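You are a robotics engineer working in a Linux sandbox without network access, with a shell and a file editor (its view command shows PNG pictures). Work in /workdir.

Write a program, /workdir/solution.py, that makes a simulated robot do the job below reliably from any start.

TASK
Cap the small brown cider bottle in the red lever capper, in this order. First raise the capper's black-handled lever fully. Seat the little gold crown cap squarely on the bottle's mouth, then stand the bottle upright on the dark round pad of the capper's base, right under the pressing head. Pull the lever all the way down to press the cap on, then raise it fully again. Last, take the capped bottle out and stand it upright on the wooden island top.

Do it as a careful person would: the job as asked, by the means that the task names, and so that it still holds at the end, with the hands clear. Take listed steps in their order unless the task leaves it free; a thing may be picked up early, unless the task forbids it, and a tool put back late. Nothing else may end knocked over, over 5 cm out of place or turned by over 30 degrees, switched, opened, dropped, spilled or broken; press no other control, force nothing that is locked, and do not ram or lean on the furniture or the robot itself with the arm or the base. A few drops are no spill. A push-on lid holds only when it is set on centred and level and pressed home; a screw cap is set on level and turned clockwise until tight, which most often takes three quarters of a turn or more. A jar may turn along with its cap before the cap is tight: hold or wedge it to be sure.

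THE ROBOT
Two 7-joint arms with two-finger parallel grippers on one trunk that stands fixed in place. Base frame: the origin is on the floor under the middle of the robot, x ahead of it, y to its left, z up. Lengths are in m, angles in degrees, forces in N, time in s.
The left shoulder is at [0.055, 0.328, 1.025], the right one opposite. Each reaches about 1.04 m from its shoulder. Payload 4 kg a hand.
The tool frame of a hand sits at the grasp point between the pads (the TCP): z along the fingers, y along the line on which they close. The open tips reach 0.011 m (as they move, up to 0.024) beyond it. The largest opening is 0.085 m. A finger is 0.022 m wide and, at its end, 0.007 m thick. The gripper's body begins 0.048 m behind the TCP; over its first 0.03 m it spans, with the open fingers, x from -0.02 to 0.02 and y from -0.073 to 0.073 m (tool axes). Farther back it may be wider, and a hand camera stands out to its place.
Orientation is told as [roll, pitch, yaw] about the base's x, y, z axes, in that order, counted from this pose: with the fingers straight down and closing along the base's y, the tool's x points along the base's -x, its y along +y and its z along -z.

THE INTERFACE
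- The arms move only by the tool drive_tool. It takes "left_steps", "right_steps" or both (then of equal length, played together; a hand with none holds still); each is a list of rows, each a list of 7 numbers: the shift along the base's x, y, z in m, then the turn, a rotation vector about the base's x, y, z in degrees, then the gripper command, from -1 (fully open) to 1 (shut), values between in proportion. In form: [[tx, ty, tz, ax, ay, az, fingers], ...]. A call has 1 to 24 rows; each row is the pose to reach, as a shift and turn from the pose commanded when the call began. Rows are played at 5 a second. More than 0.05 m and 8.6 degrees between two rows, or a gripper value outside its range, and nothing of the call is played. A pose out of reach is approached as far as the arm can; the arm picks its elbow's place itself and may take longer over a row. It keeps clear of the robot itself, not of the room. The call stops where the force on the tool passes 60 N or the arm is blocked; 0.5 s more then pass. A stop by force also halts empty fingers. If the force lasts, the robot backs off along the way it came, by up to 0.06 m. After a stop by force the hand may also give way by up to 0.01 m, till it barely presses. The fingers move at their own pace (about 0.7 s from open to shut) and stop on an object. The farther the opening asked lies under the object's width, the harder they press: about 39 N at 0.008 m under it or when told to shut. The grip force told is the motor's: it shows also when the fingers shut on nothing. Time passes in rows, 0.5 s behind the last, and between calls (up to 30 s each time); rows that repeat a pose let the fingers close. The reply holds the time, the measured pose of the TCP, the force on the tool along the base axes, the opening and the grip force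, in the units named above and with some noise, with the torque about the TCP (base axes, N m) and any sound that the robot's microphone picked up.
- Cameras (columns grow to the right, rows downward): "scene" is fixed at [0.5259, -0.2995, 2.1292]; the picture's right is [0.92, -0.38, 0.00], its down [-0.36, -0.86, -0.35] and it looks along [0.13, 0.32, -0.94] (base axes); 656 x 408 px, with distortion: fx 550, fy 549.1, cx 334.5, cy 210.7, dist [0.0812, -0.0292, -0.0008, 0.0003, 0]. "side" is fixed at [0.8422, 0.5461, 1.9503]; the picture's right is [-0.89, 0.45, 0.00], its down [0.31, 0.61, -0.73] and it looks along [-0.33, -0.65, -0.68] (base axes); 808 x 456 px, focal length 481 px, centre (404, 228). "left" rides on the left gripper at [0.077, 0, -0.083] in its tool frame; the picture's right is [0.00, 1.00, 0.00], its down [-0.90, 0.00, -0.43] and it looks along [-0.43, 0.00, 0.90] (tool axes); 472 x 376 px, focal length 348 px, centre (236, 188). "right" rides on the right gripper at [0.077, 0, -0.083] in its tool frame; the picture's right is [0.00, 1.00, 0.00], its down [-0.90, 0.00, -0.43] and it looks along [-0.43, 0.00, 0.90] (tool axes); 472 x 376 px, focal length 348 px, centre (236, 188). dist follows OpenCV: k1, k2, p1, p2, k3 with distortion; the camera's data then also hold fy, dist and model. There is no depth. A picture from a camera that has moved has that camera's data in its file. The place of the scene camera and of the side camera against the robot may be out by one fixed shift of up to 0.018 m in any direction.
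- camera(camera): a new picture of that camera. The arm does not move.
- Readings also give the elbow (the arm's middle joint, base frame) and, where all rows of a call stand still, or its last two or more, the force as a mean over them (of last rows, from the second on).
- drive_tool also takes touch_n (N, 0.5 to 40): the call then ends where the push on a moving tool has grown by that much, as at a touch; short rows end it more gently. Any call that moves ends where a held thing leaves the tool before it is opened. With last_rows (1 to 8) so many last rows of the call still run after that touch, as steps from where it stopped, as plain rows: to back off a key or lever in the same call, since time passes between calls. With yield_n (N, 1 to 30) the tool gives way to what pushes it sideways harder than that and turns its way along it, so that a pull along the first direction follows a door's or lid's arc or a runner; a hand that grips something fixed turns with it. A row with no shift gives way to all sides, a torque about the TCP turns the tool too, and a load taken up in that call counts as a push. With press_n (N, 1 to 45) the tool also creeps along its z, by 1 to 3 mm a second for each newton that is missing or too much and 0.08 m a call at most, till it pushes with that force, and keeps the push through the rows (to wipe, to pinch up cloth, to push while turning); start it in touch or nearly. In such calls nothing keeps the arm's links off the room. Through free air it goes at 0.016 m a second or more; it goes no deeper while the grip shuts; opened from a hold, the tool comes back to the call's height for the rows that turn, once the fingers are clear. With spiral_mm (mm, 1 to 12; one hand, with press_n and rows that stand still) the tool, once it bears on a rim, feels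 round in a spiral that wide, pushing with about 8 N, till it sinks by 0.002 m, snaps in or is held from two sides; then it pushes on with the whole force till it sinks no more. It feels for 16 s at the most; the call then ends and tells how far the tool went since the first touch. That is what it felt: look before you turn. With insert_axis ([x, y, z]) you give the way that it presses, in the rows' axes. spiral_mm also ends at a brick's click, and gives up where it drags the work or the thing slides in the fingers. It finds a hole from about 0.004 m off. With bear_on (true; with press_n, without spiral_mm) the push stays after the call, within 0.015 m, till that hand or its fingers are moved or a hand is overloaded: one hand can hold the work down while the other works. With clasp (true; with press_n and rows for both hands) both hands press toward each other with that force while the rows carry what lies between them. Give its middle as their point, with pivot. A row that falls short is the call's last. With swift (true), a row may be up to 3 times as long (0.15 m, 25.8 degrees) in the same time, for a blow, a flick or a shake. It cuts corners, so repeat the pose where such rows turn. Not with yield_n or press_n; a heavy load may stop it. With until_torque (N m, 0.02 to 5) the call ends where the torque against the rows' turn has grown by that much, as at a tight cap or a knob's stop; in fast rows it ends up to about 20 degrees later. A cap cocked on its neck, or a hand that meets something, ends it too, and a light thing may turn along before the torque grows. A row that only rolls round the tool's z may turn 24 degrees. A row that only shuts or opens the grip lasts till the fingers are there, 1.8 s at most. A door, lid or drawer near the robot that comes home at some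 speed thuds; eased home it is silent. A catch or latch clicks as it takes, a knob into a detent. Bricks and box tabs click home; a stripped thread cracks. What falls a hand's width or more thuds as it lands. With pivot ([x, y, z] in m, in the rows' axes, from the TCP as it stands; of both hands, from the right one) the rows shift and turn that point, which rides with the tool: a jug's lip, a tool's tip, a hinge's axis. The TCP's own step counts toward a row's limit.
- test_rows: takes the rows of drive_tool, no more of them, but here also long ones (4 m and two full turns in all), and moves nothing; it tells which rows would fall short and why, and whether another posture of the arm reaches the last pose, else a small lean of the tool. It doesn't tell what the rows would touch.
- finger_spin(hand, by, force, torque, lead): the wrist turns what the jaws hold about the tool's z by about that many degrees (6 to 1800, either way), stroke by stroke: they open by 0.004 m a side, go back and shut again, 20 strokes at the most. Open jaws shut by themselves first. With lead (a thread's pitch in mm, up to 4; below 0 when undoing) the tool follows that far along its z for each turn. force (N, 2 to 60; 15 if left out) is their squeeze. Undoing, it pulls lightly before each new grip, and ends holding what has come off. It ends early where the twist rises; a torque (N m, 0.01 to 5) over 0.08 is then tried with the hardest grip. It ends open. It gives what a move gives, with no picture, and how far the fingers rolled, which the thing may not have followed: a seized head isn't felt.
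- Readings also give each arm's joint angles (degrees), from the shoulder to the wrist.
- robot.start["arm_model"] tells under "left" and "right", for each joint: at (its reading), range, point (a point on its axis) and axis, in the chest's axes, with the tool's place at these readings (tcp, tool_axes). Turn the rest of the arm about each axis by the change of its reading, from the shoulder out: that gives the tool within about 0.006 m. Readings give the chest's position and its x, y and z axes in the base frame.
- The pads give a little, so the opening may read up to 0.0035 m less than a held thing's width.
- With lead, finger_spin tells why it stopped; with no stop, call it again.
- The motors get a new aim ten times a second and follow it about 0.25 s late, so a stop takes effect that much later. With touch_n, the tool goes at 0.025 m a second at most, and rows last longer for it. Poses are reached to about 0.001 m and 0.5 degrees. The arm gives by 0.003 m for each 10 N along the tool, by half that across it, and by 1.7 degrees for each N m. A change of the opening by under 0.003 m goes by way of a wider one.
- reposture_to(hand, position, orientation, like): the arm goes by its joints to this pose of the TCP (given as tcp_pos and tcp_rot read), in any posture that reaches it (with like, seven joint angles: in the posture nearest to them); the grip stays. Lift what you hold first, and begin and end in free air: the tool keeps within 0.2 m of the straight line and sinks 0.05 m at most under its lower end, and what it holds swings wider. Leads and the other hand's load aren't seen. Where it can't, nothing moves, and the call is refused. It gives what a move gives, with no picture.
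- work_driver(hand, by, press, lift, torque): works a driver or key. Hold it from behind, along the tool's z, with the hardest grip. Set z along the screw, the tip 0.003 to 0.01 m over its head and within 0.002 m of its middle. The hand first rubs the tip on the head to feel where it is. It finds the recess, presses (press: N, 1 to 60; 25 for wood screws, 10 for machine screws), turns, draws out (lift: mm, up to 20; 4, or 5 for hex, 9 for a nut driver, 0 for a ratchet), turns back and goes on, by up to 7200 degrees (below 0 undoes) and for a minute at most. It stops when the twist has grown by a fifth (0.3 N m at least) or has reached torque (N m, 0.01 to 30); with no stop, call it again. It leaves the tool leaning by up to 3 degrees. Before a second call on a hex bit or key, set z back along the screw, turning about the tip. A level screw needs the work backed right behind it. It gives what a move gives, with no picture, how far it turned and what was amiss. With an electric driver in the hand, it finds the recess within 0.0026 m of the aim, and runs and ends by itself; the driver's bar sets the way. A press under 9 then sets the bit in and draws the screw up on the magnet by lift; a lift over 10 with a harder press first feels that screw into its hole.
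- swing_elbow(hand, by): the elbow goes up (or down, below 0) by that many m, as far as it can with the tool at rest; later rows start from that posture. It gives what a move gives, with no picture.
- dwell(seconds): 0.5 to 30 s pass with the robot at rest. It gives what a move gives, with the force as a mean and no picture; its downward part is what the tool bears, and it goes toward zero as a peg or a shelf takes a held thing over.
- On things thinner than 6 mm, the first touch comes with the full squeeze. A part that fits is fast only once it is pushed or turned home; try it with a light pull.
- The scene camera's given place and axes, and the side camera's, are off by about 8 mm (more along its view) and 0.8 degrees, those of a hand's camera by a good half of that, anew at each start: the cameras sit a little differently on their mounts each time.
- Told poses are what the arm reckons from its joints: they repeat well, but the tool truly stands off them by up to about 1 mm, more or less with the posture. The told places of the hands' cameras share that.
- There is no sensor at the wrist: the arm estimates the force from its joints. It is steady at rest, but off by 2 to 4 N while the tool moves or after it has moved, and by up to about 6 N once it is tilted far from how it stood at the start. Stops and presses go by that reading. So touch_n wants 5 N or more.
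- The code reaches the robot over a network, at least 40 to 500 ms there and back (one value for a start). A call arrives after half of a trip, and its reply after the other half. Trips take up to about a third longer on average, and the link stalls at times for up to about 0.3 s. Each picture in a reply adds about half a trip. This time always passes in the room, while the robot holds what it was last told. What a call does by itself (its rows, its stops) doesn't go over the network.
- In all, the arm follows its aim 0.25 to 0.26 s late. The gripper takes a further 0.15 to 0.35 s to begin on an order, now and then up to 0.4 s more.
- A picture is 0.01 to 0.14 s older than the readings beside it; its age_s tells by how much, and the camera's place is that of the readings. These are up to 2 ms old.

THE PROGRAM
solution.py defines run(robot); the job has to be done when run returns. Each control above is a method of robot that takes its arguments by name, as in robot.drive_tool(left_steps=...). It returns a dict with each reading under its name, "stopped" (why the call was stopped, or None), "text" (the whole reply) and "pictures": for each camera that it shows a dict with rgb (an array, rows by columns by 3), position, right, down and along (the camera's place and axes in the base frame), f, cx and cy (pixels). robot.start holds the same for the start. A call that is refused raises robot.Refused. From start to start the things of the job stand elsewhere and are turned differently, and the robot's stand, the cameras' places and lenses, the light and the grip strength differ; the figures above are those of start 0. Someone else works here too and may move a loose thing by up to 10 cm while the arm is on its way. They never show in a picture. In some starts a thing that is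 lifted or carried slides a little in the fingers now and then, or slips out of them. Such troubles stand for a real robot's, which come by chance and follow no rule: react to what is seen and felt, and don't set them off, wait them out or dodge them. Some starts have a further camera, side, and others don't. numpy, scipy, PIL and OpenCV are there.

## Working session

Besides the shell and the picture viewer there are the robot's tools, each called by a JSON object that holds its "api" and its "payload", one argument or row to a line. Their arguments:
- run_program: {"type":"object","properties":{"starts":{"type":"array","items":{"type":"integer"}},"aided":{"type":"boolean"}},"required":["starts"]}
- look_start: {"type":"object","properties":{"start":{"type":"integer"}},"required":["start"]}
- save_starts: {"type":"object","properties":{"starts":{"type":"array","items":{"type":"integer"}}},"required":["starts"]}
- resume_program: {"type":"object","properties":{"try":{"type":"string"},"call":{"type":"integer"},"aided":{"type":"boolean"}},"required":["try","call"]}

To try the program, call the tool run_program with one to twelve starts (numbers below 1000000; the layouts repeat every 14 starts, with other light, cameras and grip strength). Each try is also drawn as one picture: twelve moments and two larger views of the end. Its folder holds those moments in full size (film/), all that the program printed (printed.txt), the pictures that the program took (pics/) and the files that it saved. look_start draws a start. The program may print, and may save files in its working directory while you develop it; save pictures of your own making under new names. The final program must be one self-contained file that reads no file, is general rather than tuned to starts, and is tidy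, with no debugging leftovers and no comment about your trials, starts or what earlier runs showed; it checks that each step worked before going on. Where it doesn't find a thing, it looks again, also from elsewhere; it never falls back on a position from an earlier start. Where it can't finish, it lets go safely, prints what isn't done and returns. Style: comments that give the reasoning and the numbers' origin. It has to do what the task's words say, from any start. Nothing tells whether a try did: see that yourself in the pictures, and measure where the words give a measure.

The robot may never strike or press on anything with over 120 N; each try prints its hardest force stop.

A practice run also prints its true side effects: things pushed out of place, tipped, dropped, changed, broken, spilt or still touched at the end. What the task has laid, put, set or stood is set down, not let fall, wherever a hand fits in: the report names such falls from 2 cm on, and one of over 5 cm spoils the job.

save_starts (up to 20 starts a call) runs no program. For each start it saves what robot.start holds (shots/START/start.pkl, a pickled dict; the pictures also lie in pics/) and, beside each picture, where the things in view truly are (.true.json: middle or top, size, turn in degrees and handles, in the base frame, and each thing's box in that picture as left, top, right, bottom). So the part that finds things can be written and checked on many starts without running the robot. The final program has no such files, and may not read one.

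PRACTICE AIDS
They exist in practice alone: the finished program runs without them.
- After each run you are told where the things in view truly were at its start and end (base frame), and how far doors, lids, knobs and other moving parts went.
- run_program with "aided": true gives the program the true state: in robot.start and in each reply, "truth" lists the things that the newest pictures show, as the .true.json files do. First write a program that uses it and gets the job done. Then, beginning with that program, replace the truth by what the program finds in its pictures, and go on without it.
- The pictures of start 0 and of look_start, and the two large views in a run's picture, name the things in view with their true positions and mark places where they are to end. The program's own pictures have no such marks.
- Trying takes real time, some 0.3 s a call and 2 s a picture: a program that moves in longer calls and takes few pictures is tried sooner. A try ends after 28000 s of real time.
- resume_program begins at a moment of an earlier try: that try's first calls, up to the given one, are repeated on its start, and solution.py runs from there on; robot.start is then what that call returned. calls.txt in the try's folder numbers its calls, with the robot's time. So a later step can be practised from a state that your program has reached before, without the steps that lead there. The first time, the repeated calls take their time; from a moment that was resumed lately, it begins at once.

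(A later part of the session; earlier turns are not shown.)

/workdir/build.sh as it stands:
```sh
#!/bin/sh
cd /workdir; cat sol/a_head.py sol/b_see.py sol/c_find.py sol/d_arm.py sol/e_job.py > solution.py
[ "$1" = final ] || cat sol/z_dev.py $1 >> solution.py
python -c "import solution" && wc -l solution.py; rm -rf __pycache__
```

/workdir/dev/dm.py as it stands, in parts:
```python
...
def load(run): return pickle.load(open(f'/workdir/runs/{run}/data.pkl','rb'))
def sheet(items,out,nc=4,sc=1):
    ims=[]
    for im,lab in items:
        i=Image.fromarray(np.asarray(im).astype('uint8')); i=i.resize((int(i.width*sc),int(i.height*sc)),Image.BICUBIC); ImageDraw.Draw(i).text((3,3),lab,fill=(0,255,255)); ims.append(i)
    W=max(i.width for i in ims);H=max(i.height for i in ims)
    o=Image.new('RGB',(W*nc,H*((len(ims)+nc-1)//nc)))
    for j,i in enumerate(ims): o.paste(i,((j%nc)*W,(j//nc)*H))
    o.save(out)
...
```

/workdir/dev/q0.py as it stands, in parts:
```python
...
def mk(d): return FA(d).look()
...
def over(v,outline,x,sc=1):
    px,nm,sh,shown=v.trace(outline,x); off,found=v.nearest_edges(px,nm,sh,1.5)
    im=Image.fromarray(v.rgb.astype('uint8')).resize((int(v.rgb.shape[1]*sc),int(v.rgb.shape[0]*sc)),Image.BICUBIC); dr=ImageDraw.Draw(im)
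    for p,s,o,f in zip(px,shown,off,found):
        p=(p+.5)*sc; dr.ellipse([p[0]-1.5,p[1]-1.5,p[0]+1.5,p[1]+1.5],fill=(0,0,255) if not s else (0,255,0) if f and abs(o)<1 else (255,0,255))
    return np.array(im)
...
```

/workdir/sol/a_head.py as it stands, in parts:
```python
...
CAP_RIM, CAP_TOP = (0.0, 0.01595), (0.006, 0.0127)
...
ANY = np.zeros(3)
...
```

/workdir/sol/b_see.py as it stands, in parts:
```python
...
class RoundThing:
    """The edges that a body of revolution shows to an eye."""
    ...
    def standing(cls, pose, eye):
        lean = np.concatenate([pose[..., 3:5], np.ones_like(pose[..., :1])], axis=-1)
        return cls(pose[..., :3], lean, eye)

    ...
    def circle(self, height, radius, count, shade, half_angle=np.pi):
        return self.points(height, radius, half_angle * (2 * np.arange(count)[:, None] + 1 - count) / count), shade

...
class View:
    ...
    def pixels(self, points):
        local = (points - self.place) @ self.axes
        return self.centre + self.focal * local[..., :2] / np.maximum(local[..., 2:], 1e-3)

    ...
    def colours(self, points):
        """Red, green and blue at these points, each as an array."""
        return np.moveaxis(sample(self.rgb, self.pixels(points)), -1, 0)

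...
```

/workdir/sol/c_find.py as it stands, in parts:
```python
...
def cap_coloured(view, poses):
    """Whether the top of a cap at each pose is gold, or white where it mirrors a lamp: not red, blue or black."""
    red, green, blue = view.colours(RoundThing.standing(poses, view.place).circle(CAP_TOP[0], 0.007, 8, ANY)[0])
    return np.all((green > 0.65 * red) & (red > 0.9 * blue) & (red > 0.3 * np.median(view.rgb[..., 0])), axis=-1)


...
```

View /tmp/s.png

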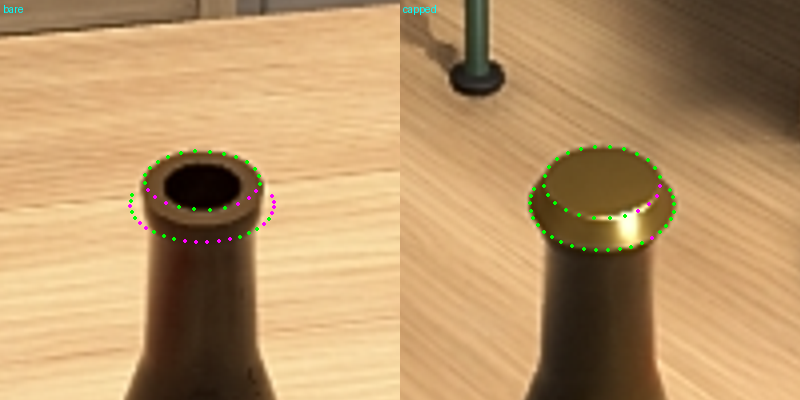

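```bash
cd /workdir/dev; python - <<'EOF'
from q0 import *
for run,k in [('019_start229',50),('019_start229',57),('022_start254',49),('022_start254',34),('019_start229',67),('019_start229',36),('022_start254',36),('019_start231',10),('022_start255',10)]:
    d=load(run)[k]; v=mk(d); r=[f for f in d['fits'] if f[0]=='cap'][0][2]
    c=v.colours(RoundThing.standing(r,v.place).circle(CAP_TOP[0],0.007,8,ANY)[0])
    print(run,k,cap_coloured(v,r),c[0].round(),round(0.3*np.median(v.rgb[...,0])))
EOF
```

```text
019_start229 50 False [65. 56. 33. 18. 14. 10. 35. 42.] 46
019_start229 57 False [49. 50. 29. 16.  6.  2. 28. 49.] 47
022_start254 49 False [55. 41. 27. 15.  6.  5. 37. 58.] 36
022_start254 34 False [63. 48. 11. 15. 13. 12. 39. 62.] 45
019_start229 67 False [61. 42. 32. 24.  6.  9. 33. 62.] 37
019_start229 36 False [127.  13.  13.  20.  16.  52. 114. 113.] 47
022_start254 36 False [68. 41. 14. 14. 12. 11. 36. 66.] 44
019_start231 10 False [65. 52. 31. 22.  9. 10. 49. 64.] 39
022_start255 10 False [55. 44. 30. 19.  3. 10. 49. 53.] 32
```

```bash
cd /workdir; ./build.sh
```

```text
1466 solution.py
```

{"api": "run_program", "payload": {
  "starts": [300,301,302,303,304,305,306,307,308,309,310,311],
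  "aided": true
}}

```text
start 300: the program ran to its end; ended at 200 s after 165 calls; force stops 0; side effects: none; picture: runs/023_start300/film.png
truly, at the start (base frame, m): bottle capper lever middle [0.73, -0.024, 1.13], turned to 10.0 degrees (shut -88.0, open 10.0); crown cap middle [0.605, 0.065, 0.863], turned 73.0 degrees; small cider bottle mouth top [0.65, 0.266, 1.1], turned 15.0 degrees; small cider bottle middle [0.65, 0.266, 0.98], turned 15.0 degrees; bottle capper bottle stand top [0.73, -0.101, 0.88], turned -180.0 degrees; bottling island top [0.6, 0.05, 0.86], turned 90.0 degrees
truly, at the end (base frame, m): bottle capper lever middle [0.73, -0.179, 1.325], turned to -88.0 degrees (shut -88.0, open 10.0); crown cap middle [0.606, 0.271, 1.103], turned 89.0 degrees; small cider bottle mouth top [0.606, 0.272, 1.1], turned 17.0 degrees; small cider bottle middle [0.606, 0.272, 0.98], turned 17.0 degrees; bottle capper bottle stand top [0.73, -0.101, 0.88], turned -180.0 degrees; bottling island top [0.6, 0.05, 0.86], turned 90.0 degrees
truly, parts that move: bottle capper lever turns from -88 (shut) to 10 (open) degrees: 10 at the start, -88 to 10 on the way, -88 at the end; cider vat tap turns from 0 (shut) to 60 (open) degrees: 0 at the start, 0 to 0 on the way, 0 at the end; bottling island middle top drawer slides from 0 (shut) to 190 (open) mm: 0 at the start, 0 to 0 on the way, 0 at the end; cider vat lid turns from 0 (shut) to 100 (open) degrees: -0 at the start, -0 to -0 on the way, -0 at the end; bottling island middle middle drawer slides from 0 (shut) to 190 (open) mm: 0 at the start, 0 to 0 on the way, 0 at the end; bottling island right top drawer slides from 0 (shut) to 190 (open) mm: -0 at the start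, -0 to -0 on the way, -0 at the end

start 301: the program ran to its end; ended at 235 s after 162 calls; force stops 0; side effects: none; picture: runs/023_start301/film.png
truly, at the start (base frame, m): bottle capper lever middle [0.862, 0.017, 1.13], turned to 10.0 degrees (shut -88.0, open 10.0); crown cap middle [0.644, 0.012, 0.863], turned 21.0 degrees; small cider bottle mouth top [0.645, 0.265, 1.1], turned -114.0 degrees; small cider bottle middle [0.645, 0.265, 0.98], turned -114.0 degrees; bottle capper bottle stand top [0.862, -0.06, 0.88], turned -180.0 degrees; bottling island top [0.65, 0.05, 0.86], turned 90.0 degrees
truly, at the end (base frame, m): bottle capper lever middle [0.862, -0.138, 1.325], turned to -88.0 degrees (shut -88.0, open 10.0); crown cap middle [0.657, 0.268, 1.103], turned 31.0 degrees; small cider bottle mouth top [0.657, 0.268, 1.1], turned -120.0 degrees; small cider bottle middle [0.657, 0.268, 0.98], turned -120.0 degrees; bottle capper bottle stand top [0.862, -0.06, 0.88], turned -180.0 degrees; bottling island top [0.65, 0.05, 0.86], turned 90.0 degrees
truly, parts that move: bottle capper lever turns from -88 (shut) to 10 (open) degrees: 10 at the start, -88 to 10 on the way, -88 at the end; cider vat tap turns from 0 (shut) to 60 (open) degrees: 0 at the start, 0 to 0 on the way, 0 at the end; bottling island middle top drawer slides from 0 (shut) to 190 (open) mm: 0 at the start, 0 to 0 on the way, 0 at the end; cider vat lid turns from 0 (shut) to 100 (open) degrees: -0 at the start, -0 to -0 on the way, -0 at the end; bottling island right top drawer slides from 0 (shut) to 190 (open) mm: -0 at the start, -0 to -0 on the way, -0 at the end; bottling island middle middle drawer slides from 0 (shut) to 190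 (open) mm: 0 at the start, 0 to 0 on the way, 0 at the end; cherry stoner stone drawer slides from 0 (shut) to 75 (open) mm: 0 at the start, 0 to 0 on the way, 0 at the end

start 302: the program ran to its end; ended at 266 s after 160 calls; force stops 0; side effects: none; picture: runs/023_start302/film.png
truly, at the start (base frame, m): bottle capper lever middle [0.767, -0.033, 1.13], turned to 10.0 degrees (shut -88.0, open 10.0); crown cap middle [0.564, -0.035, 0.863], turned -65.0 degrees; small cider bottle mouth top [0.596, 0.182, 1.1], turned -47.0 degrees; small cider bottle middle [0.596, 0.182, 0.98], turned -47.0 degrees; bottle capper bottle stand top [0.767, -0.11, 0.88], turned -180.0 degrees; bottling island top [0.6, 0.0, 0.86], turned 90.0 degrees
truly, at the end (base frame, m): bottle capper lever middle [0.767, -0.188, 1.325], turned to -88.0 degrees (shut -88.0, open 10.0); crown cap middle [0.608, 0.183, 1.103], turned -51.0 degrees; small cider bottle mouth top [0.607, 0.183, 1.1], turned -48.0 degrees; small cider bottle middle [0.607, 0.183, 0.98], turned -48.0 degrees; bottle capper bottle stand top [0.767, -0.11, 0.88], turned -180.0 degrees; bottling island top [0.6, 0.0, 0.86], turned 90.0 degrees
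truly, parts that move: bottle capper lever turns from -88 (shut) to 10 (open) degrees: 10 at the start, -88 to 10 on the way, -88 at the end; cider vat tap turns from 0 (shut) to 60 (open) degrees: 0 at the start, 0 to 0 on the way, 0 at the end; bottling island middle top drawer slides from 0 (shut) to 190 (open) mm: 0 at the start, 0 to 0 on the way, 0 at the end; cider vat lid turns from 0 (shut) to 100 (open) degrees: -0 at the start, -0 to -0 on the way, -0 at the end; bottling island right top drawer slides from 0 (shut) to 190 (open) mm: -0 at the start, -0 to -0 on the way, -0 at the end; bottling island middle middle drawer slides from 0 (shut) to 190 (open) mm: 0 at the start, 0 to 0 on the way, 0 at the end

start 303: the program ran to its end; ended at 199 s after 164 calls; force stops 0; side effects: none; picture: runs/023_start303/film.png
truly, at the start (base frame, m): bottle capper lever middle [0.678, -0.033, 1.13], turned to 10.0 degrees (shut -88.0, open 10.0); crown cap middle [0.552, -0.003, 0.863], turned -67.0 degrees; small cider bottle mouth top [0.595, 0.257, 1.1], turned 102.0 degrees; small cider bottle middle [0.595, 0.257, 0.98], turned 102.0 degrees; bottle capper bottle stand top [0.678, -0.11, 0.88], turned -180.0 degrees; bottling island top [0.6, 0.0, 0.86], turned 90.0 degrees; cider vat tap middle [0.812, 0.28, 1.055], turned to 0.0 degrees (shut 0.0, open 60.0)
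truly, at the end (base frame, m): bottle capper lever middle [0.678, -0.188, 1.325], turned to -88.0 degrees (shut -88.0, open 10.0); crown cap middle [0.605, 0.263, 1.103], turned -48.0 degrees; small cider bottle mouth top [0.606, 0.263, 1.1], turned 102.0 degrees; small cider bottle middle [0.606, 0.263, 0.98], turned 102.0 degrees; bottle capper bottle stand top [0.678, -0.11, 0.88], turned -180.0 degrees; bottling island top [0.6, 0.0, 0.86], turned 90.0 degrees
truly, parts that move: bottle capper lever turns from -88 (shut) to 10 (open) degrees: 10 at the start, -88 to 10 on the way, -88 at the end; cider vat tap turns from 0 (shut) to 60 (open) degrees: 0 at the start, 0 to 0 on the way, 0 at the end; bottling island middle top drawer slides from 0 (shut) to 190 (open) mm: 0 at the start, 0 to 0 on the way, 0 at the end; cider vat lid turns from 0 (shut) to 100 (open) degrees: -0 at the start, -0 to -0 on the way, -0 at the end; bottling island right top drawer slides from 0 (shut) to 190 (open) mm: -0 at the start, -0 to -0 on the way, -0 at the end; bottling island middle middle drawer slides from 0 (shut) to 190 (open) mm: 0 at the start, 0 to 0 on the way, 0 at the end; bottling island left top drawer slides from 0 (shut) to 190 (open) mm: 0 at the start, 0 to 0 on the way, 0 at the end; honey extractor honey gate turns from 0 (shut) to 70 (open) degrees: 0 at the start, 0 to 0 on the way, 0 at the end

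start 304: the program ran to its end; ended at 226 s after 164 calls; force stops 0; side effects: none; picture: runs/023_start304/film.png
truly, at the start (base frame, m): bottle capper lever middle [0.73, -0.145, 1.13], turned to 10.0 degrees (shut -88.0, open 10.0); crown cap middle [0.63, -0.107, 0.863], turned 84.0 degrees; small cider bottle mouth top [0.631, 0.13, 1.1], turned -45.0 degrees; small cider bottle middle [0.631, 0.13, 0.98], turned -45.0 degrees; bottle capper bottle stand top [0.73, -0.222, 0.88], turned -180.0 degrees; bottling island top [0.6, -0.05, 0.86], turned 90.0 degrees; bottle capper middle [0.73, -0.152, 1.017], turned -180.0 degrees
truly, at the end (base frame, m): bottle capper lever middle [0.73, -0.3, 1.325], turned to -88.0 degrees (shut -88.0, open 10.0); crown cap middle [0.605, 0.136, 1.103], turned 98.0 degrees; small cider bottle mouth top [0.606, 0.136, 1.1], turned -44.0 degrees; small cider bottle middle [0.606, 0.136, 0.98], turned -44.0 degrees; bottle capper bottle stand top [0.73, -0.222, 0.88], turned -180.0 degrees; bottling island top [0.6, -0.05, 0.86], turned 90.0 degrees
truly, parts that move: bottle capper lever turns from -88 (shut) to 10 (open) degrees: 10 at the start, -88 to 10 on the way, -88 at the end; cider vat tap turns from 0 (shut) to 60 (open) degrees: 0 at the start, 0 to 0 on the way, 0 at the end; bottling island middle top drawer slides from 0 (shut) to 190 (open) mm: 0 at the start, 0 to 0 on the way, 0 at the end; cider vat lid turns from 0 (shut) to 100 (open) degrees: -0 at the start, -0 to -0 on the way, -0 at the end; bottling island right top drawer slides from 0 (shut) to 190 (open) mm: -0 at the start, -0 to -0 on the way, -0 at the end; cherry stoner stone drawer slides from 0 (shut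) to 75 (open) mm: 0 at the start, 0 to 0 on the way, 0 at the end; bottling island middle middle drawer slides from 0 (shut) to 190 (open) mm: 0 at the start, 0 to 0 on the way, 0 at the end

start 305: the program ran to its end; ended at 198 s after 163 calls; force stops 0; side effects: none; picture: runs/023_start305/film.png
truly, at the start (base frame, m): bottle capper lever middle [0.697, -0.033, 1.13], turned to 10.0 degrees (shut -88.0, open 10.0); crown cap middle [0.548, -0.03, 0.863], turned 145.0 degrees; small cider bottle mouth top [0.593, 0.256, 1.1], turned -102.0 degrees; small cider bottle middle [0.593, 0.256, 0.98], turned -102.0 degrees; bottle capper bottle stand top [0.697, -0.11, 0.88], turned -180.0 degrees; bottling island top [0.6, 0.0, 0.86], turned 90.0 degrees
truly, at the end (base frame, m): bottle capper lever middle [0.697, -0.188, 1.325], turned to -88.0 degrees (shut -88.0, open 10.0); crown cap middle [0.607, 0.258, 1.103], turned 165.0 degrees; small cider bottle mouth top [0.607, 0.257, 1.1], turned -103.0 degrees; small cider bottle middle [0.607, 0.257, 0.98], turned -103.0 degrees; bottle capper bottle stand top [0.697, -0.11, 0.88], turned -180.0 degrees; bottling island top [0.6, 0.0, 0.86], turned 90.0 degrees
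truly, parts that move: bottle capper lever turns from -88 (shut) to 10 (open) degrees: 10 at the start, -88 to 10 on the way, -88 at the end; cider vat tap turns from 0 (shut) to 60 (open) degrees: 0 at the start, 0 to 0 on the way, 0 at the end; bottling island middle top drawer slides from 0 (shut) to 190 (open) mm: 0 at the start, 0 to 0 on the way, 0 at the end; cider vat lid turns from 0 (shut) to 100 (open) degrees: -0 at the start, -0 to -0 on the way, -0 at the end; bottling island right top drawer slides from 0 (shut) to 190 (open) mm: -0 at the start, -0 to -0 on the way, -0 at the end; bottling island left top drawer slides from 0 (shut) to 190 (open) mm: 0 at the start, 0 to 0 on the way, 0 at the end

start 306: the program ran to its end; ended at 234 s after 181 calls; force stops 0; side effects: none; picture: runs/023_start306/film.png
truly, at the start (base frame, m): bottle capper lever middle [0.794, 0.017, 1.13], turned to 10.0 degrees (shut -88.0, open 10.0); crown cap middle [0.59, 0.053, 0.863], turned 54.0 degrees; small cider bottle mouth top [0.565, 0.261, 1.1], turned -2.0 degrees; small cider bottle middle [0.565, 0.261, 0.98], turned -2.0 degrees; bottle capper bottle stand top [0.794, -0.06, 0.88], turned -180.0 degrees; bottling island top [0.6, 0.05, 0.86], turned 90.0 degrees
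truly, at the end (base frame, m): bottle capper lever middle [0.794, -0.138, 1.325], turned to -88.0 degrees (shut -88.0, open 10.0); crown cap middle [0.605, 0.261, 1.103], turned 63.0 degrees; small cider bottle mouth top [0.606, 0.261, 1.1], turned -4.0 degrees; small cider bottle middle [0.606, 0.261, 0.98], turned -4.0 degrees; bottle capper bottle stand top [0.794, -0.06, 0.88], turned -180.0 degrees; bottling island top [0.6, 0.05, 0.86], turned 90.0 degrees
truly, parts that move: bottle capper lever turns from -88 (shut) to 10 (open) degrees: 10 at the start, -88 to 10 on the way, -88 at the end; cider vat tap turns from 0 (shut) to 60 (open) degrees: 0 at the start, 0 to 0 on the way, 0 at the end; bottling island middle top drawer slides from 0 (shut) to 190 (open) mm: 0 at the start, 0 to 0 on the way, 0 at the end; cider vat lid turns from 0 (shut) to 100 (open) degrees: -0 at the start, -0 to -0 on the way, -0 at the end; bottling island right top drawer slides from 0 (shut) to 190 (open) mm: -0 at the start, -0 to -0 on the way, -0 at the end; bottling island middle middle drawer slides from 0 (shut) to 190 (open) mm: 0 at the start, 0 to 0 on the way, 0 at the end; cherry stoner stone drawer slides from 0 (shut) to 75 (open) mm: 0 at the start, 0 to 0 on the way, 0 at the end
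Looking again: the cap is not where it was.

start 307: the program ran to its end; ended at 274 s after 163 calls; force stops 0; side effects: none; picture: runs/023_start307/film.png
truly, at the start (base frame, m): bottle capper lever middle [0.73, -0.135, 1.13], turned to 10.0 degrees (shut -88.0, open 10.0); crown cap middle [0.612, -0.103, 0.863], turned -66.0 degrees; small cider bottle mouth top [0.569, 0.135, 1.1], turned -135.0 degrees; small cider bottle middle [0.569, 0.135, 0.98], turned -135.0 degrees; bottle capper bottle stand top [0.73, -0.212, 0.88], turned -180.0 degrees; bottling island top [0.6, -0.05, 0.86], turned 90.0 degrees
truly, at the end (base frame, m): bottle capper lever middle [0.73, -0.29, 1.325], turned to -88.0 degrees (shut -88.0, open 10.0); crown cap middle [0.606, 0.135, 1.103], turned -51.0 degrees; small cider bottle mouth top [0.606, 0.135, 1.1], turned -133.0 degrees; small cider bottle middle [0.606, 0.135, 0.98], turned -133.0 degrees; bottle capper bottle stand top [0.73, -0.212, 0.88], turned -180.0 degrees; bottling island top [0.6, -0.05, 0.86], turned 90.0 degrees
truly, parts that move: bottle capper lever turns from -88 (shut) to 10 (open) degrees: 10 at the start, -88 to 10 on the way, -88 at the end; cider vat tap turns from 0 (shut) to 60 (open) degrees: 0 at the start, 0 to 0 on the way, 0 at the end; bottling island middle top drawer slides from 0 (shut) to 190 (open) mm: 0 at the start, 0 to 0 on the way, 0 at the end; cider vat lid turns from 0 (shut) to 100 (open) degrees: -0 at the start, -0 to -0 on the way, -0 at the end; bottling island right top drawer slides from 0 (shut) to 190 (open) mm: -0 at the start, -0 to -0 on the way, -0 at the end; bottling island middle middle drawer slides from 0 (shut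) to 190 (open) mm: 0 at the start, 0 to 0 on the way, 0 at the end

start 308: the program ran to its end; ended at 197 s after 159 calls; force stops 0; side effects: none; picture: runs/023_start308/film.png
truly, at the start (base frame, m): bottle capper lever middle [0.77, -0.033, 1.13], turned to 10.0 degrees (shut -88.0, open 10.0); crown cap middle [0.599, -0.027, 0.863], turned -116.0 degrees; small cider bottle mouth top [0.606, 0.166, 1.1], turned 10.0 degrees; small cider bottle middle [0.606, 0.166, 0.98], turned 10.0 degrees; bottle capper bottle stand top [0.77, -0.11, 0.88], turned -180.0 degrees; bottling island top [0.6, 0.0, 0.86], turned 90.0 degrees
truly, at the end (base frame, m): bottle capper lever middle [0.77, -0.188, 1.325], turned to -88.0 degrees (shut -88.0, open 10.0); crown cap middle [0.609, 0.162, 1.103], turned -110.0 degrees; small cider bottle mouth top [0.61, 0.161, 1.1], turned 5.0 degrees; small cider bottle middle [0.61, 0.161, 0.98], turned 5.0 degrees; bottle capper bottle stand top [0.77, -0.11, 0.88], turned -180.0 degrees; bottling island top [0.6, 0.0, 0.86], turned 90.0 degrees
truly, parts that move: bottle capper lever turns from -88 (shut) to 10 (open) degrees: 10 at the start, -88 to 10 on the way, -88 at the end; cider vat tap turns from 0 (shut) to 60 (open) degrees: 0 at the start, 0 to 0 on the way, 0 at the end; bottling island middle top drawer slides from 0 (shut) to 190 (open) mm: 0 at the start, 0 to 0 on the way, 0 at the end; cider vat lid turns from 0 (shut) to 100 (open) degrees: -0 at the start, -0 to -0 on the way, -0 at the end; bottling island right top drawer slides from 0 (shut) to 190 (open) mm: -0 at the start, -0 to -0 on the way, -0 at the end; bottling island middle middle drawer slides from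 0 (shut) to 190 (open) mm: 0 at the start, 0 to 0 on the way, 0 at the end

start 309: the program ran to its end; ended at 222 s after 163 calls; force stops 0; side effects: none; picture: runs/023_start309/film.png
truly, at the start (base frame, m): bottle capper lever middle [0.765, -0.033, 1.13], turned to 10.0 degrees (shut -88.0, open 10.0); crown cap middle [0.564, -0.013, 0.863], turned 150.0 degrees; small cider bottle mouth top [0.587, 0.242, 1.1], turned 86.0 degrees; small cider bottle middle [0.587, 0.242, 0.98], turned 86.0 degrees; bottle capper bottle stand top [0.765, -0.11, 0.88], turned -180.0 degrees; bottling island top [0.6, 0.0, 0.86], turned 90.0 degrees
truly, at the end (base frame, m): bottle capper lever middle [0.765, -0.188, 1.325], turned to -88.0 degrees (shut -88.0, open 10.0); crown cap middle [0.606, 0.246, 1.103], turned 174.0 degrees; small cider bottle mouth top [0.607, 0.246, 1.1], turned 91.0 degrees; small cider bottle middle [0.607, 0.246, 0.98], turned 91.0 degrees; bottle capper bottle stand top [0.765, -0.11, 0.88], turned -180.0 degrees; bottling island top [0.6, 0.0, 0.86], turned 90.0 degrees
truly, parts that move: bottle capper lever turns from -88 (shut) to 10 (open) degrees: 10 at the start, -88 to 10 on the way, -88 at the end; cider vat tap turns from 0 (shut) to 60 (open) degrees: 0 at the start, 0 to 0 on the way, 0 at the end; bottling island middle top drawer slides from 0 (shut) to 190 (open) mm: 0 at the start, 0 to 0 on the way, 0 at the end; cider vat lid turns from 0 (shut) to 100 (open) degrees: -0 at the start, -0 to -0 on the way, -0 at the end; bottling island right top drawer slides from 0 (shut) to 190 (open) mm: -0 at the start, -0 to -0 on the way, -0 at the end; bottling island left top drawer slides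 from 0 (shut) to 190 (open) mm: 0 at the start, 0 to 0 on the way, 0 at the end

start 310: the program ran to its end; ended at 160 s after 104 calls; force stops 0; side effects: crown cap tipped; crown cap on the floor; crown cap was dropped, not set down; picture: runs/023_start310/film.png
truly, at the start (base frame, m): bottle capper lever middle [0.73, -0.067, 1.13], turned to 10.0 degrees (shut -88.0, open 10.0); crown cap middle [0.555, 0.019, 0.863], turned 104.0 degrees; small cider bottle mouth top [0.572, 0.194, 1.1], turned 91.0 degrees; small cider bottle middle [0.572, 0.194, 0.98], turned 91.0 degrees; bottle capper bottle stand top [0.73, -0.144, 0.88], turned -180.0 degrees; bottling island top [0.6, 0.0, 0.86], turned 90.0 degrees
truly, at the end (base frame, m): bottle capper lever middle [0.73, -0.222, 1.325], turned to -88.0 degrees (shut -88.0, open 10.0); crown cap middle [-0.222, -0.115, 0.015], turned -56.0 degrees; small cider bottle mouth top [0.572, 0.194, 1.1], turned 91.0 degrees; small cider bottle middle [0.572, 0.194, 0.98], turned 91.0 degrees; bottle capper bottle stand top [0.73, -0.144, 0.88], turned -180.0 degrees; bottling island top [0.6, 0.0, 0.86], turned 90.0 degrees
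truly, parts that move: bottle capper lever turns from -88 (shut) to 10 (open) degrees: 10 at the start, -88 to 10 on the way, -88 at the end; cider vat tap turns from 0 (shut) to 60 (open) degrees: 0 at the start, 0 to 0 on the way, 0 at the end; bottling island middle top drawer slides from 0 (shut) to 190 (open) mm: 0 at the start, 0 to 0 on the way, 0 at the end; cider vat lid turns from 0 (shut) to 100 (open) degrees: -0 at the start, -0 to -0 on the way, -0 at the end; bottling island middle middle drawer slides from 0 (shut) to 190 (open) mm: 0 at the start, 0 to 0 on the way, 0 at the end; bottling island right top drawer slides from 0 (shut) to 190 (open) mm: -0 at the start, -0 to -0 on the way, -0 at the end
Looking again: the cap can't be seen in the fingers.
Looking again: the left hand was stopped on its way.
Looking again: the cap is not in the fingers.
Stopped: the cap can't be found.  Not done: seating the cap, pressing the cap on, standing the capped bottle on the island.

start 311: the program ran to its end; ended at 201 s after 165 calls; force stops 0; side effects: none; picture: runs/023_start311/film.png
truly, at the start (base frame, m): bottle capper lever middle [0.802, -0.033, 1.13], turned to 10.0 degrees (shut -88.0, open 10.0); crown cap middle [0.619, 0.015, 0.863], turned -151.0 degrees; small cider bottle mouth top [0.578, 0.247, 1.1], turned -179.0 degrees; small cider bottle middle [0.578, 0.247, 0.98], turned -179.0 degrees; bottle capper bottle stand top [0.802, -0.11, 0.88], turned -180.0 degrees; bottling island top [0.6, 0.0, 0.86], turned 90.0 degrees
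truly, at the end (base frame, m): bottle capper lever middle [0.802, -0.188, 1.325], turned to -88.0 degrees (shut -88.0, open 10.0); crown cap middle [0.608, 0.246, 1.103], turned -148.0 degrees; small cider bottle mouth top [0.607, 0.247, 1.1], turned -178.0 degrees; small cider bottle middle [0.607, 0.247, 0.98], turned -178.0 degrees; bottle capper bottle stand top [0.802, -0.11, 0.88], turned -180.0 degrees; bottling island top [0.6, 0.0, 0.86], turned 90.0 degrees
truly, parts that move: bottle capper lever turns from -88 (shut) to 10 (open) degrees: 10 at the start, -88 to 10 on the way, -88 at the end; cider vat tap turns from 0 (shut) to 60 (open) degrees: 0 at the start, 0 to 0 on the way, 0 at the end; bottling island middle top drawer slides from 0 (shut) to 190 (open) mm: 0 at the start, 0 to 0 on the way, 0 at the end; cider vat lid turns from 0 (shut) to 100 (open) degrees: -0 at the start, -0 to -0 on the way, -0 at the end; bottling island left top drawer slides from 0 (shut) to 190 (open) mm: 0 at the start, 0 to 0 on the way, 0 at the end; bottling island right top drawer slides from 0 (shut) to 190 (open) mm: -0 at the start, -0 to -0 on the way, -0 at the end; cherry stoner plunger slides from 0 (shut) to 62 (open) mm: -0 at the start, -0 to -0 on the way, -0 at the end; cherry stoner stone drawer slides from 0 (shut) to 75 (open) mm: 0 at the start, 0 to 0 on the way, 0 at the end
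```

```bash
cd /workdir; awk '/seek_cap/{f=1} f' runs/023_start310/log.txt | cut -c1-185 | head -90
```

```text
#29 t55 l seek_cap<take_cap                [0.5003 0.0213 1.211 ] F [1.3, 0.5, 0.7] w 0.0851 J [44, 7, 2, 78, 14, 62, -25]
#30 PIC 10 left finder<seek_cap TRUE b[572. 194. 860.] 0 c[555.  19. 860.] 0
      fit cap 1.00 [554.9, 19.3, 860.4] [0.0, 0.0] ERR [-0.1, 0.3, 0.4]
#31 t57 l take_cap<seat_cap                [0.4682 0.0542 1.1806] F [1.4, 0.3, 1.0] w 0.04 J [42, 1, 2, 91, 12, 55, -22]
#32 t59 l take_cap<seat_cap                [0.5497 0.0209 1.0341] F [1.2, 1.4, -0.2] w 0.04 J [42, 17, 7, 100, 12, 30, -22]
#33 PIC 11 left take_cap<seat_cap TRUE b[572. 194. 860.] 0 c[555.  19. 860.] 0
      fit cap 1.00 [555.0, 18.7, 859.8] [2.7, -2.2] ERR [-0.0, -0.3, -0.2]
#34 t61 l take_cap<seat_cap                [0.5492 0.0206 0.9333] F [0.3, 1.6, 0.9] w 0.04 J [45, 25, 11, 109, 15, 12, -28]
#35 PIC 12 left take_cap<seat_cap TRUE b[572. 194. 860.] 0 c[555.  19. 860.] 0
      fit cap 0.94 [555.0, 18.8, 859.5] [2.7, -2.1] ERR [-0.0, -0.2, -0.5]
#36 t62 l take_cap<seat_cap                [0.5501 0.0208 0.8931] F [1.5, 2.7, 0.4] w 0.04 J [46, 30, 14, 112, 15, 5, -29]
#37 t63 l take_cap<seat_cap                [0.5498 0.0203 0.888 ] F [1.9, 1.4, 2.3] w 0.04 J [47, 30, 14, 112, 15, 4, -29]
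#38 t64 l take_cap<seat_cap                [0.5495 0.0205 0.8849] F [0.1, 0.5, 0.6] w 0.04 J [47, 31, 14, 112, 15, 4, -29]
#39 t65 l take_cap<seat_cap                [0.5498 0.0203 0.8846] F [1.5, 2.3, 5.3] w 0.0405 J [47, 31, 15, 112, 15, 3, -29]
#40 t66 l take_cap<seat_cap                [0.5497 0.0203 0.8846] F [2.3, 1.3, 2.1] w 0.04 J [47, 31, 14, 112, 15, 4, -29]
#41 t66 l take_cap<seat_cap                [0.5497 0.0202 0.8858] F [1.6, 1.4, -0.5] w 0.04 J [47, 31, 14, 112, 15, 4, -29]
#42 PIC 13 left take_cap<seat_cap TRUE b[572. 194. 860.] 0 c[555.  19. 860.] 0
      fit cap 0.77 [554.9, 18.6, 859.6] [3.7, -3.2] ERR [-0.1, -0.4, -0.4]
#43 t68 l take_cap<seat_cap                [0.5498 0.0201 0.8861] F [1.5, 1.1, 0.2] w 0.0308 J [47, 31, 14, 112, 15, 4, -29]
#44 t70 l take_cap<seat_cap                [0.5498 0.021  0.9047] F [0.8, 1.7, 0.8] w 0.0308 J [46, 28, 13, 111, 15, 7, -28]
#45 PIC 14 left watch_cap<take_cap TRUE b[572. 194. 860.] 0 c[555.  19. 879.] 0
      fit cap 0.77 [554.4, 19.2, 876.0] [3.0, -2.5] ERR [-0.6, 0.2, -3.0]
#46 t73 l take_cap<seat_cap                [0.4671 0.0547 1.1799] F [1.4, 0.7, 1.0] w 0.0299 J [44, 1, 4, 92, 13, 55, -22]
#47 t75 l put_cap<seat_cap                 [0.5328 0.2028 1.1837] F [1.3, 2.1, 0.6] w 0.0299 J [32, -1, 14, 92, 6, 53, -10]
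#48 PIC 15 left watch_cap<put_cap TRUE b[572. 194. 860.] 0 c[ 538.  202. 1157.] 11
      fit cap 0.66 [538.2, 202.2, 1156.5] [-2.1, 1.1] ERR [0.2, 0.2, -0.5]
      fit mouth 0.98 [571.6, 193.8, 861.2] [0.0, 0.0] ERR [-0.4, -0.2, 1.2]
#49 t76 l put_cap<seat_cap                 [0.5314 0.2003 1.1425] F [0.7, -0.4, 2.0] w 0.0299 J [32, 0, 14, 100, 7, 46, -11]
#50 PIC 16 left watch_cap<put_cap TRUE b[572. 194. 860.] 0 c[ 537.  200. 1116.] 11
      fit cap 0.63 [536.8, 199.6, 1115.9] [-2.7, 1.4] ERR [-0.2, -0.4, -0.1]
      fit mouth 0.98 [571.6, 193.8, 861.2] [0.0, 0.0] ERR [-0.4, -0.2, 1.2]
#51 t78 l put_cap<seat_cap                 [0.566  0.195  1.1361] F [1.0, 0.5, 0.4] w 0.0299 J [30, 5, 14, 96, 4, 45, -8]
#52 PIC 17 left watch_cap<put_cap TRUE b[572. 194. 860.] 0 c[ 571.  194. 1110.] 11
      fit cap 0.60 REJECTED [571.5, 194.3, 1109.1] [-2.9, 1.7] ERR [0.5, 0.3, -0.9]
#53 t79 l put_cap<seat_cap                 [0.5659 0.1945 1.1799] F [1.4, 1.5, 0.0] w 0.0299 J [30, 4, 14, 88, 3, 53, -7]
#54 t80 r rest                             [ 0.5198 -0.4204  1.3599] F [-1.1, -1.1, -1.4] w 0.0851 J [43, -22, 39, 135, -16, -47, 28]
#55 t83 l park_left<rest                   [0.4697 0.4505 1.3802] F [0.7, 0.2, 2.1] w 0.0299 J [-2, 13, 74, 68, -79, 117, 83]
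#56 t85 l                                  [0.4203 0.1706 1.2994] F [1.5, 0.6, -0.6] w 0.0299 J [0, -20, -16, 93, -6, 58, 1]
#57 t88 r                                  [ 0.4601 -0.2699  1.3103] F [-2.7, -0.2, -1.4] w 0.0851 J [4, -26, 7, 109, -29, 37, 35]
#58 t89 r survey                           [ 0.4596 -0.2703  1.3103] F [-0.8, -1.0, -3.4] w 0.0851 J [20, -27, 14, 109, -12, 34, 20]
#59 t91 l survey                           [0.4196 0.1698 1.2996] F [1.1, 0.3, 1.6] w 0.0299 J [16, -19, -8, 93, 3, 58, -8]
#60 PIC 18 right locate_capper<survey TRUE b[572. 194. 860.] 0 c[ 430.  167. 1275.] 17
      fit plate 0.97 [731.3, -144.5, 860.4] [-0.0, 89.8] ERR [1.3, -0.5, 0.4]
   STOP stopped in row 8 (left hand): the held thing left the tool; the commanded pose is now the measured one []
#61 t94 l survey                           [0.4702 0.4504 1.3795] F [2.3, 1.1, 0.2] w 0.0223 J [70, -30, 79, 68, -20, 81, 55] heard=thud
#62 t96 r rest                             [ 0.5194 -0.4203  1.3602] F [-1.3, -0.6, -2.1] w 0.0851 J [19, -17, 24, 134, -6, -45, 12]
#63 t97 l park_left<rest                   [0.4696 0.4497 1.38  ] F [2.1, 1.3, 0.4] w 0.0223 J [69, -29, 78, 68, -20, 80, 54]
#64 t99 l                                  [0.4192 0.1699 1.2998] F [0.7, 1.2, 0.7] w 0.0223 J [13, -19, -10, 93, 1, 58, -6]
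#65 t101 r                                  [ 0.46   -0.2696  1.3098] F [-1.2, -0.5, -0.8] w 0.0851 J [20, -27, 14, 109, -12, 34, 20]
#66 t102 r survey                           [ 0.4598 -0.2699  1.3101] F [-0.8, -1.3, -0.9] w 0.0851 J [20, -27, 14, 109, -12, 34, 20]
#67 t103 l survey                           [0.4197 0.1695 1.2994] F [0.3, 2.5, 0.0] w 0.0223 J [15, -19, -9, 93, 2, 58, -7]
#68 PIC 19 right locate_capper<survey TRUE b[572. 194. 860.] 0 c[-222. -115.   12.] 90
      fit plate 0.97 [730.9, -144.4, 860.4] [-0.0, 89.8] ERR [0.9, -0.4, 0.4]
#69 t106 l survey                           [0.4695 0.449  1.3802] F [-0.1, 2.3, 0.2] w 0.0223 J [69, -30, 78, 68, -19, 80, 54]
#70 PIC 20 left <lambda><survey TRUE b[572. 194. 860.] 0 c[-222. -115.   12.] 90
      fit bottle 0.91 [571.6, 195.8, 860.4] [0.0, 0.0] ERR [-0.4, 1.8, 0.4]
#71 t108 l park_left<survey                 [0.47   0.4498 1.3803] F [2.4, 2.1, 2.8] w 0.0223 J [69, -30, 78, 68, -19, 80, 54]
#72 t110 r seat_cap                         [ 0.5198 -0.4198  1.3603] F [-1.3, -1.0, -3.6] w 0.0851 J [19, -17, 24, 134, -6, -44, 12]
#73 t113 l put_cap<seat_cap                 [0.5328 0.2082 1.1817] F [1.0, 0.2, 0.6] w 0.0223 J [44, -2, 31, 93, -3, 53, 6]
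#74 t114 l forget_lost_cap<watch_cap        [0.5333 0.2077 1.1814] F [0.7, 0.9, 1.3] w 0.0405 J [44, -1, 31, 93, -3, 53, 6]
#75 t115 l put_cap<seat_cap                 [0.5336 0.2076 1.1804] F [1.3, 0.6, 0.9] w 0.0405 J [44, -1, 31, 94, -3, 53, 6]
#76 t116 r rest                             [ 0.5201 -0.42    1.36  ] F [-1.0, -1.6, -2.0] w 0.0851 J [19, -17, 24, 134, -6, -44, 12]
#77 t118 l park_left<rest                   [0.4702 0.4495 1.3794] F [3.0, -0.7, 1.2] w 0.0851 J [69, -28, 81, 68, -22, 82, 57]
#78 t120 l                                  [0.4197 0.1702 1.2996] F [3.5, 0.6, 0.6] w 0.0851 J [12, -19, -10, 93, 1, 58, -6]
#79 t122 r                                  [ 0.4596 -0.2707  1.3101] F [-1.9, -0.8, -2.7] w 0.0851 J [21, -27, 14, 109, -10, 34, 19]
#80 t123 r survey                           [ 0.4597 -0.2705  1.3098] F [-1.3, -0.7, -2.5] w 0.0851 J [21, -27, 14, 109, -10, 34, 19]
#81 t124 l survey                           [0.4195 0.1703 1.2999] F [2.6, 1.3, -0.6] w 0.0851 J [16, -19, -8, 93, 3, 58, -7]
#82 PIC 21 right locate_capper<survey TRUE b[572. 194. 860.] 0 c[-222. -115.   12.] 90
      fit plate 0.97 [730.8, -144.9, 860.4] [0.0, 89.8] ERR [0.8, -0.9, 0.4]
#83 t126 l survey                           [0.4702 0.4494 1.3794] F [1.1, 0.8, 2.1] w 0.0851 J [69, -30, 78, 68, -20, 80, 55]
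#84 PIC 22 left <lambda><survey TRUE b[572. 194. 860.] 0 c[-222. -115.   12.] 90
      fit bottle 0.93 [571.0, 194.9, 860.4] [0.0, 0.0] ERR [-1.0, 0.9, 0.4]
#85 t128 l park_left<survey                 [0.47   0.4497 1.3796] F [0.3, 2.3, 2.0] w 0.0851 J [69, -29, 78, 68, -20, 80, 54]
#86 t130 r seat_cap                         [ 0.5204 -0.4202  1.3605] F [-2.2, -0.4, -1.6] w 0.0851 J [18, -17, 23, 134, -6, -44, 12]
#87 t133 l seek_cap<take_cap                [0.4994 0.0194 1.2101] F [2.1, 1.7, 1.2] w 0.0851 J [44, 8, 2, 78, 14, 62, -26]
#88 PIC 23 left finder<seek_cap TRUE b[572. 194. 860.] 0 c[-222. -115.   12.] 90
      fit cap 0.46 REJECTED [833.8, 241.4, 860.4] [0.0, 0.0] ERR [1055.8, 356.4, 848.4]
#89 t136 l seek_cap<take_cap                [0.4998 0.3003 1.2105] F [1.4, -1.7, -0.1] w 0.0851 J [32, -8, 21, 94, 9, 59, -12]
#90 PIC 24 left finder<seek_cap TRUE b[572. 194. 860.] 0 c[-222. -115.   12.] 90
      fit cap 0.50 REJECTED [837.9, 577.3, 860.4] [0.0, 0.0] ERR [1059.9, 692.3, 848.4]
#91 t140 l seek_cap<take_cap                [ 0.47   -0.1591  1.211 ] F [0.4, 1.2, 0.4] w 0.0851 J [54, 20, -3, 64, 16, 61, -25]
#92 PIC 25 left finder<seek_cap TRUE b[572. 194. 860.] 0 c[-222. -115.   12.] 90
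      fit cap 0.44 REJECTED [642.6, 17.0, 860.4] [0.0, 0.0] ERR [864.6, 132.0, 848.4]
#93 t143 l seek_cap<take_cap                [0.5005 0.1192 1.2401] F [2.2, 1.6, -0.3] w 0.0851 J [42, -8, 6, 98, 24, 44, -31]
#94 PIC 26 left finder<seek_cap TRUE b[572. 194. 860.] 0 c[-222. -115.   12.] 90
      fit cap 0.54 REJECTED [910.2, 135.2, 860.4] [0.0, 0.0] ERR [1132.2, 250.2, 848.4]
#95 t146 l seek_cap<take_cap                [0.5007 0.0207 1.2104] F [0.3, 0.4, -0.3] w 0.0851 J [45, 8, 3, 79, 14, 62, -25]
#96 PIC 27 left finder<seek_cap TRUE b[572. 194. 860.] 0 c[-222. -115.   12.] 90
      fit cap 0.38 REJECTED [925.2, 143.4, 860.4] [0.0, 0.0] ERR [1147.2, 258.4, 848.4]
#97 t149 l seek_cap<take_cap                [0.5001 0.2996 1.2097] F [2.2, 0.8, -0.2] w 0.0851 J [33, -8, 22, 94, 10, 60, -12]
```

```bash
cd /workdir/dev; python - <<'EOF'
from q0 import *
D=load('023_start310')
for k,d in enumerate(D):
    if 10<=k<32:
        c=d['truth']['crown cap']; loc=(np.array(c['centre'])-d['place'])@d['axes']
        print(k,d['tag'],d['call'],c['centre'],c['tilt'],c['yaw'],'in tool',(loc*1e3).round(1) if d['cam']=='left' else '',d['width'])
EOF
```

```text
10 finder<seek_cap 30 [0.555, 0.019, 0.863] 0 104.0 in tool [-157.4  -17.   314.7] 0.0851
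11 take_cap<seat_cap 33 [0.555, 0.019, 0.863] 0 104.0 in tool [-94.   -0.5 143.1] 0.04
12 take_cap<seat_cap 35 [0.555, 0.019, 0.863] 0 104.0 in tool [-35.6  -0.8  60.9] 0.04
13 take_cap<seat_cap 42 [0.555, 0.019, 0.863] 0 104.0 in tool [-8.8 -0.9 21.7] 0.04
14 watch_cap<take_cap 45 [0.555, 0.019, 0.882] 0 104.0 in tool [-8.5 -0.1 21.8] 0.0308
15 watch_cap<put_cap 48 [0.538, 0.202, 1.16] 11 136.0 in tool [-9.4 -0.1 22.4] 0.0299
16 watch_cap<put_cap 50 [0.537, 0.2, 1.119] 11 136.0 in tool [-9.  -0.6 22.4] 0.0299
17 watch_cap<put_cap 52 [0.571, 0.194, 1.113] 11 136.0 in tool [-9.2  0.2 21.8] 0.0299
18 locate_capper<survey 60 [0.43, 0.167, 1.278] 17 127.0 in tool  0.0851
19 locate_capper<survey 68 [-0.222, -0.115, 0.015] 90 -56.0 in tool  0.0851
20 <lambda><survey 70 [-0.222, -0.115, 0.015] 90 -56.0 in tool [-1272.7   878.9   517.5] 0.0223
21 locate_capper<survey 82 [-0.222, -0.115, 0.015] 90 -56.0 in tool  0.0851
22 <lambda><survey 84 [-0.222, -0.115, 0.015] 90 -56.0 in tool [-1274.7   875.8   517.2] 0.0851
23 finder<seek_cap 88 [-0.222, -0.115, 0.015] 90 -56.0 in tool [-1203.1   377.3   613.9] 0.0851
24 finder<seek_cap 90 [-0.222, -0.115, 0.015] 90 -56.0 in tool [-1279.7   406.6   565.4] 0.0851
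25 finder<seek_cap 92 [-0.222, -0.115, 0.015] 90 -56.0 in tool [-1204.9   356.7   576.3] 0.0851
26 finder<seek_cap 94 [-0.222, -0.115, 0.015] 90 -56.0 in tool [-1347.7   416.5   296.6] 0.0851
27 finder<seek_cap 96 [-0.222, -0.115, 0.015] 90 -56.0 in tool [-1206.1   371.4   614.1] 0.0851
28 finder<seek_cap 98 [-0.222, -0.115, 0.015] 90 -56.0 in tool [-1275.2   416.8   566.4] 0.0851
29 finder<seek_cap 100 [-0.222, -0.115, 0.015] 90 -56.0 in tool [-1204.1   360.2   574.5] 0.0851
30 finder<seek_cap 102 [-0.222, -0.115, 0.015] 90 -56.0 in tool [-1347.3   414.6   299.5] 0.0851
```

```bash
cd /workdir/dev; cat sl.py | head -30; python sl.py 023 | cut -c1-160; python - <<'EOF'
from q0 import *
D=load('023_start310'); ims=[]
for k in (13,14,15,17):
    d=D[k]; v=mk(d); r=d['fits'][0][2]; p=(v.pixels(r[:3])*4).astype(int); im=over(v,cap_outline,r,4)
    ims.append((im[p[1]-230:p[1]+200,p[0]-300:p[0]+300],f'{k} {d["fits"][0][1]:.2f}'))
sheet(ims,'/tmp/s.png',2)
EOF
```

```text
"""True slide (mm) and forward tilt of the held bottle, and true shift of the held cap."""
from q0 import *
for run in sorted(os.path.basename(p) for a in sys.argv[1:] for p in glob.glob(f'/workdir/runs/{a}*')):
    out=[]; ref=None; cref=None; any_=False
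    for k,d in enumerate(load(run)):
        T=d['truth']
        if d['cam']=='right' and d['tag'].startswith(('take_bottle','bring_bottle')):
            c=np.array(T['small cider bottle']['centre']); ax=unit(np.array(T['small cider bottle mouth']['top'])-c); f=unit(d['axes'][:,2]*[1,1,0])
            rel=(c-d['place'])@d['axes']; h=(c-d['place'])[2]
            if d['tag'].startswith('take'): ref=h; out.append('|')
            else:
                s=(h-ref)*1e3; t=T['small cider bottle']['tilt']*np.sign(ax@f); out.append('.' if abs(s)<2 and abs(t)<1.5 else f'{s:.0f}/{t:.0f}')
        if d['tag'].startswith('watch_cap<'):
            t=T['crown cap']; rel=(np.array(t['centre'])-d['place'])@d['axes']*1e3
            if 'take_cap' in d['tag']: cref=rel
            out.append('c' if np.linalg.norm(rel-cref)<1.5 and t['tilt']<3 else f"c{np.linalg.norm(rel-cref):.0f}/{t['tilt']:.0f}")
    print(run,*out)
023_start300 c c c c | . . . . . . | . . . . . .
023_start301 c c c c | . . . . . . | . . . . . .
023_start302 c c c c | . . . . . . | . . . . .
023_start303 c c c c | . . . . . . | . . . . . .
023_start304 c c c c | . . . . . . | . . . . . .
023_start305 c c c c | . . . . . . | . . . . . .
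023_start306 c c c c | . . . . . . | . . . . . .
023_start307 c c c c | -6/0 -6/0 -6/0 -7/0 -5/0 -6/0 | . . . . . .
023_start308 c c c c | . . . . . | . -3/0 -3/0 -3/-0 -3/0
023_start309 c c c c | . . . . . . | . . . . . .
023_start310 c c1/11 c1/11 c1/11
023_start311 c c c c | -25/0 -24/0 -24/0 -24/0 -24/0 -24/0 | . . . . . .
```

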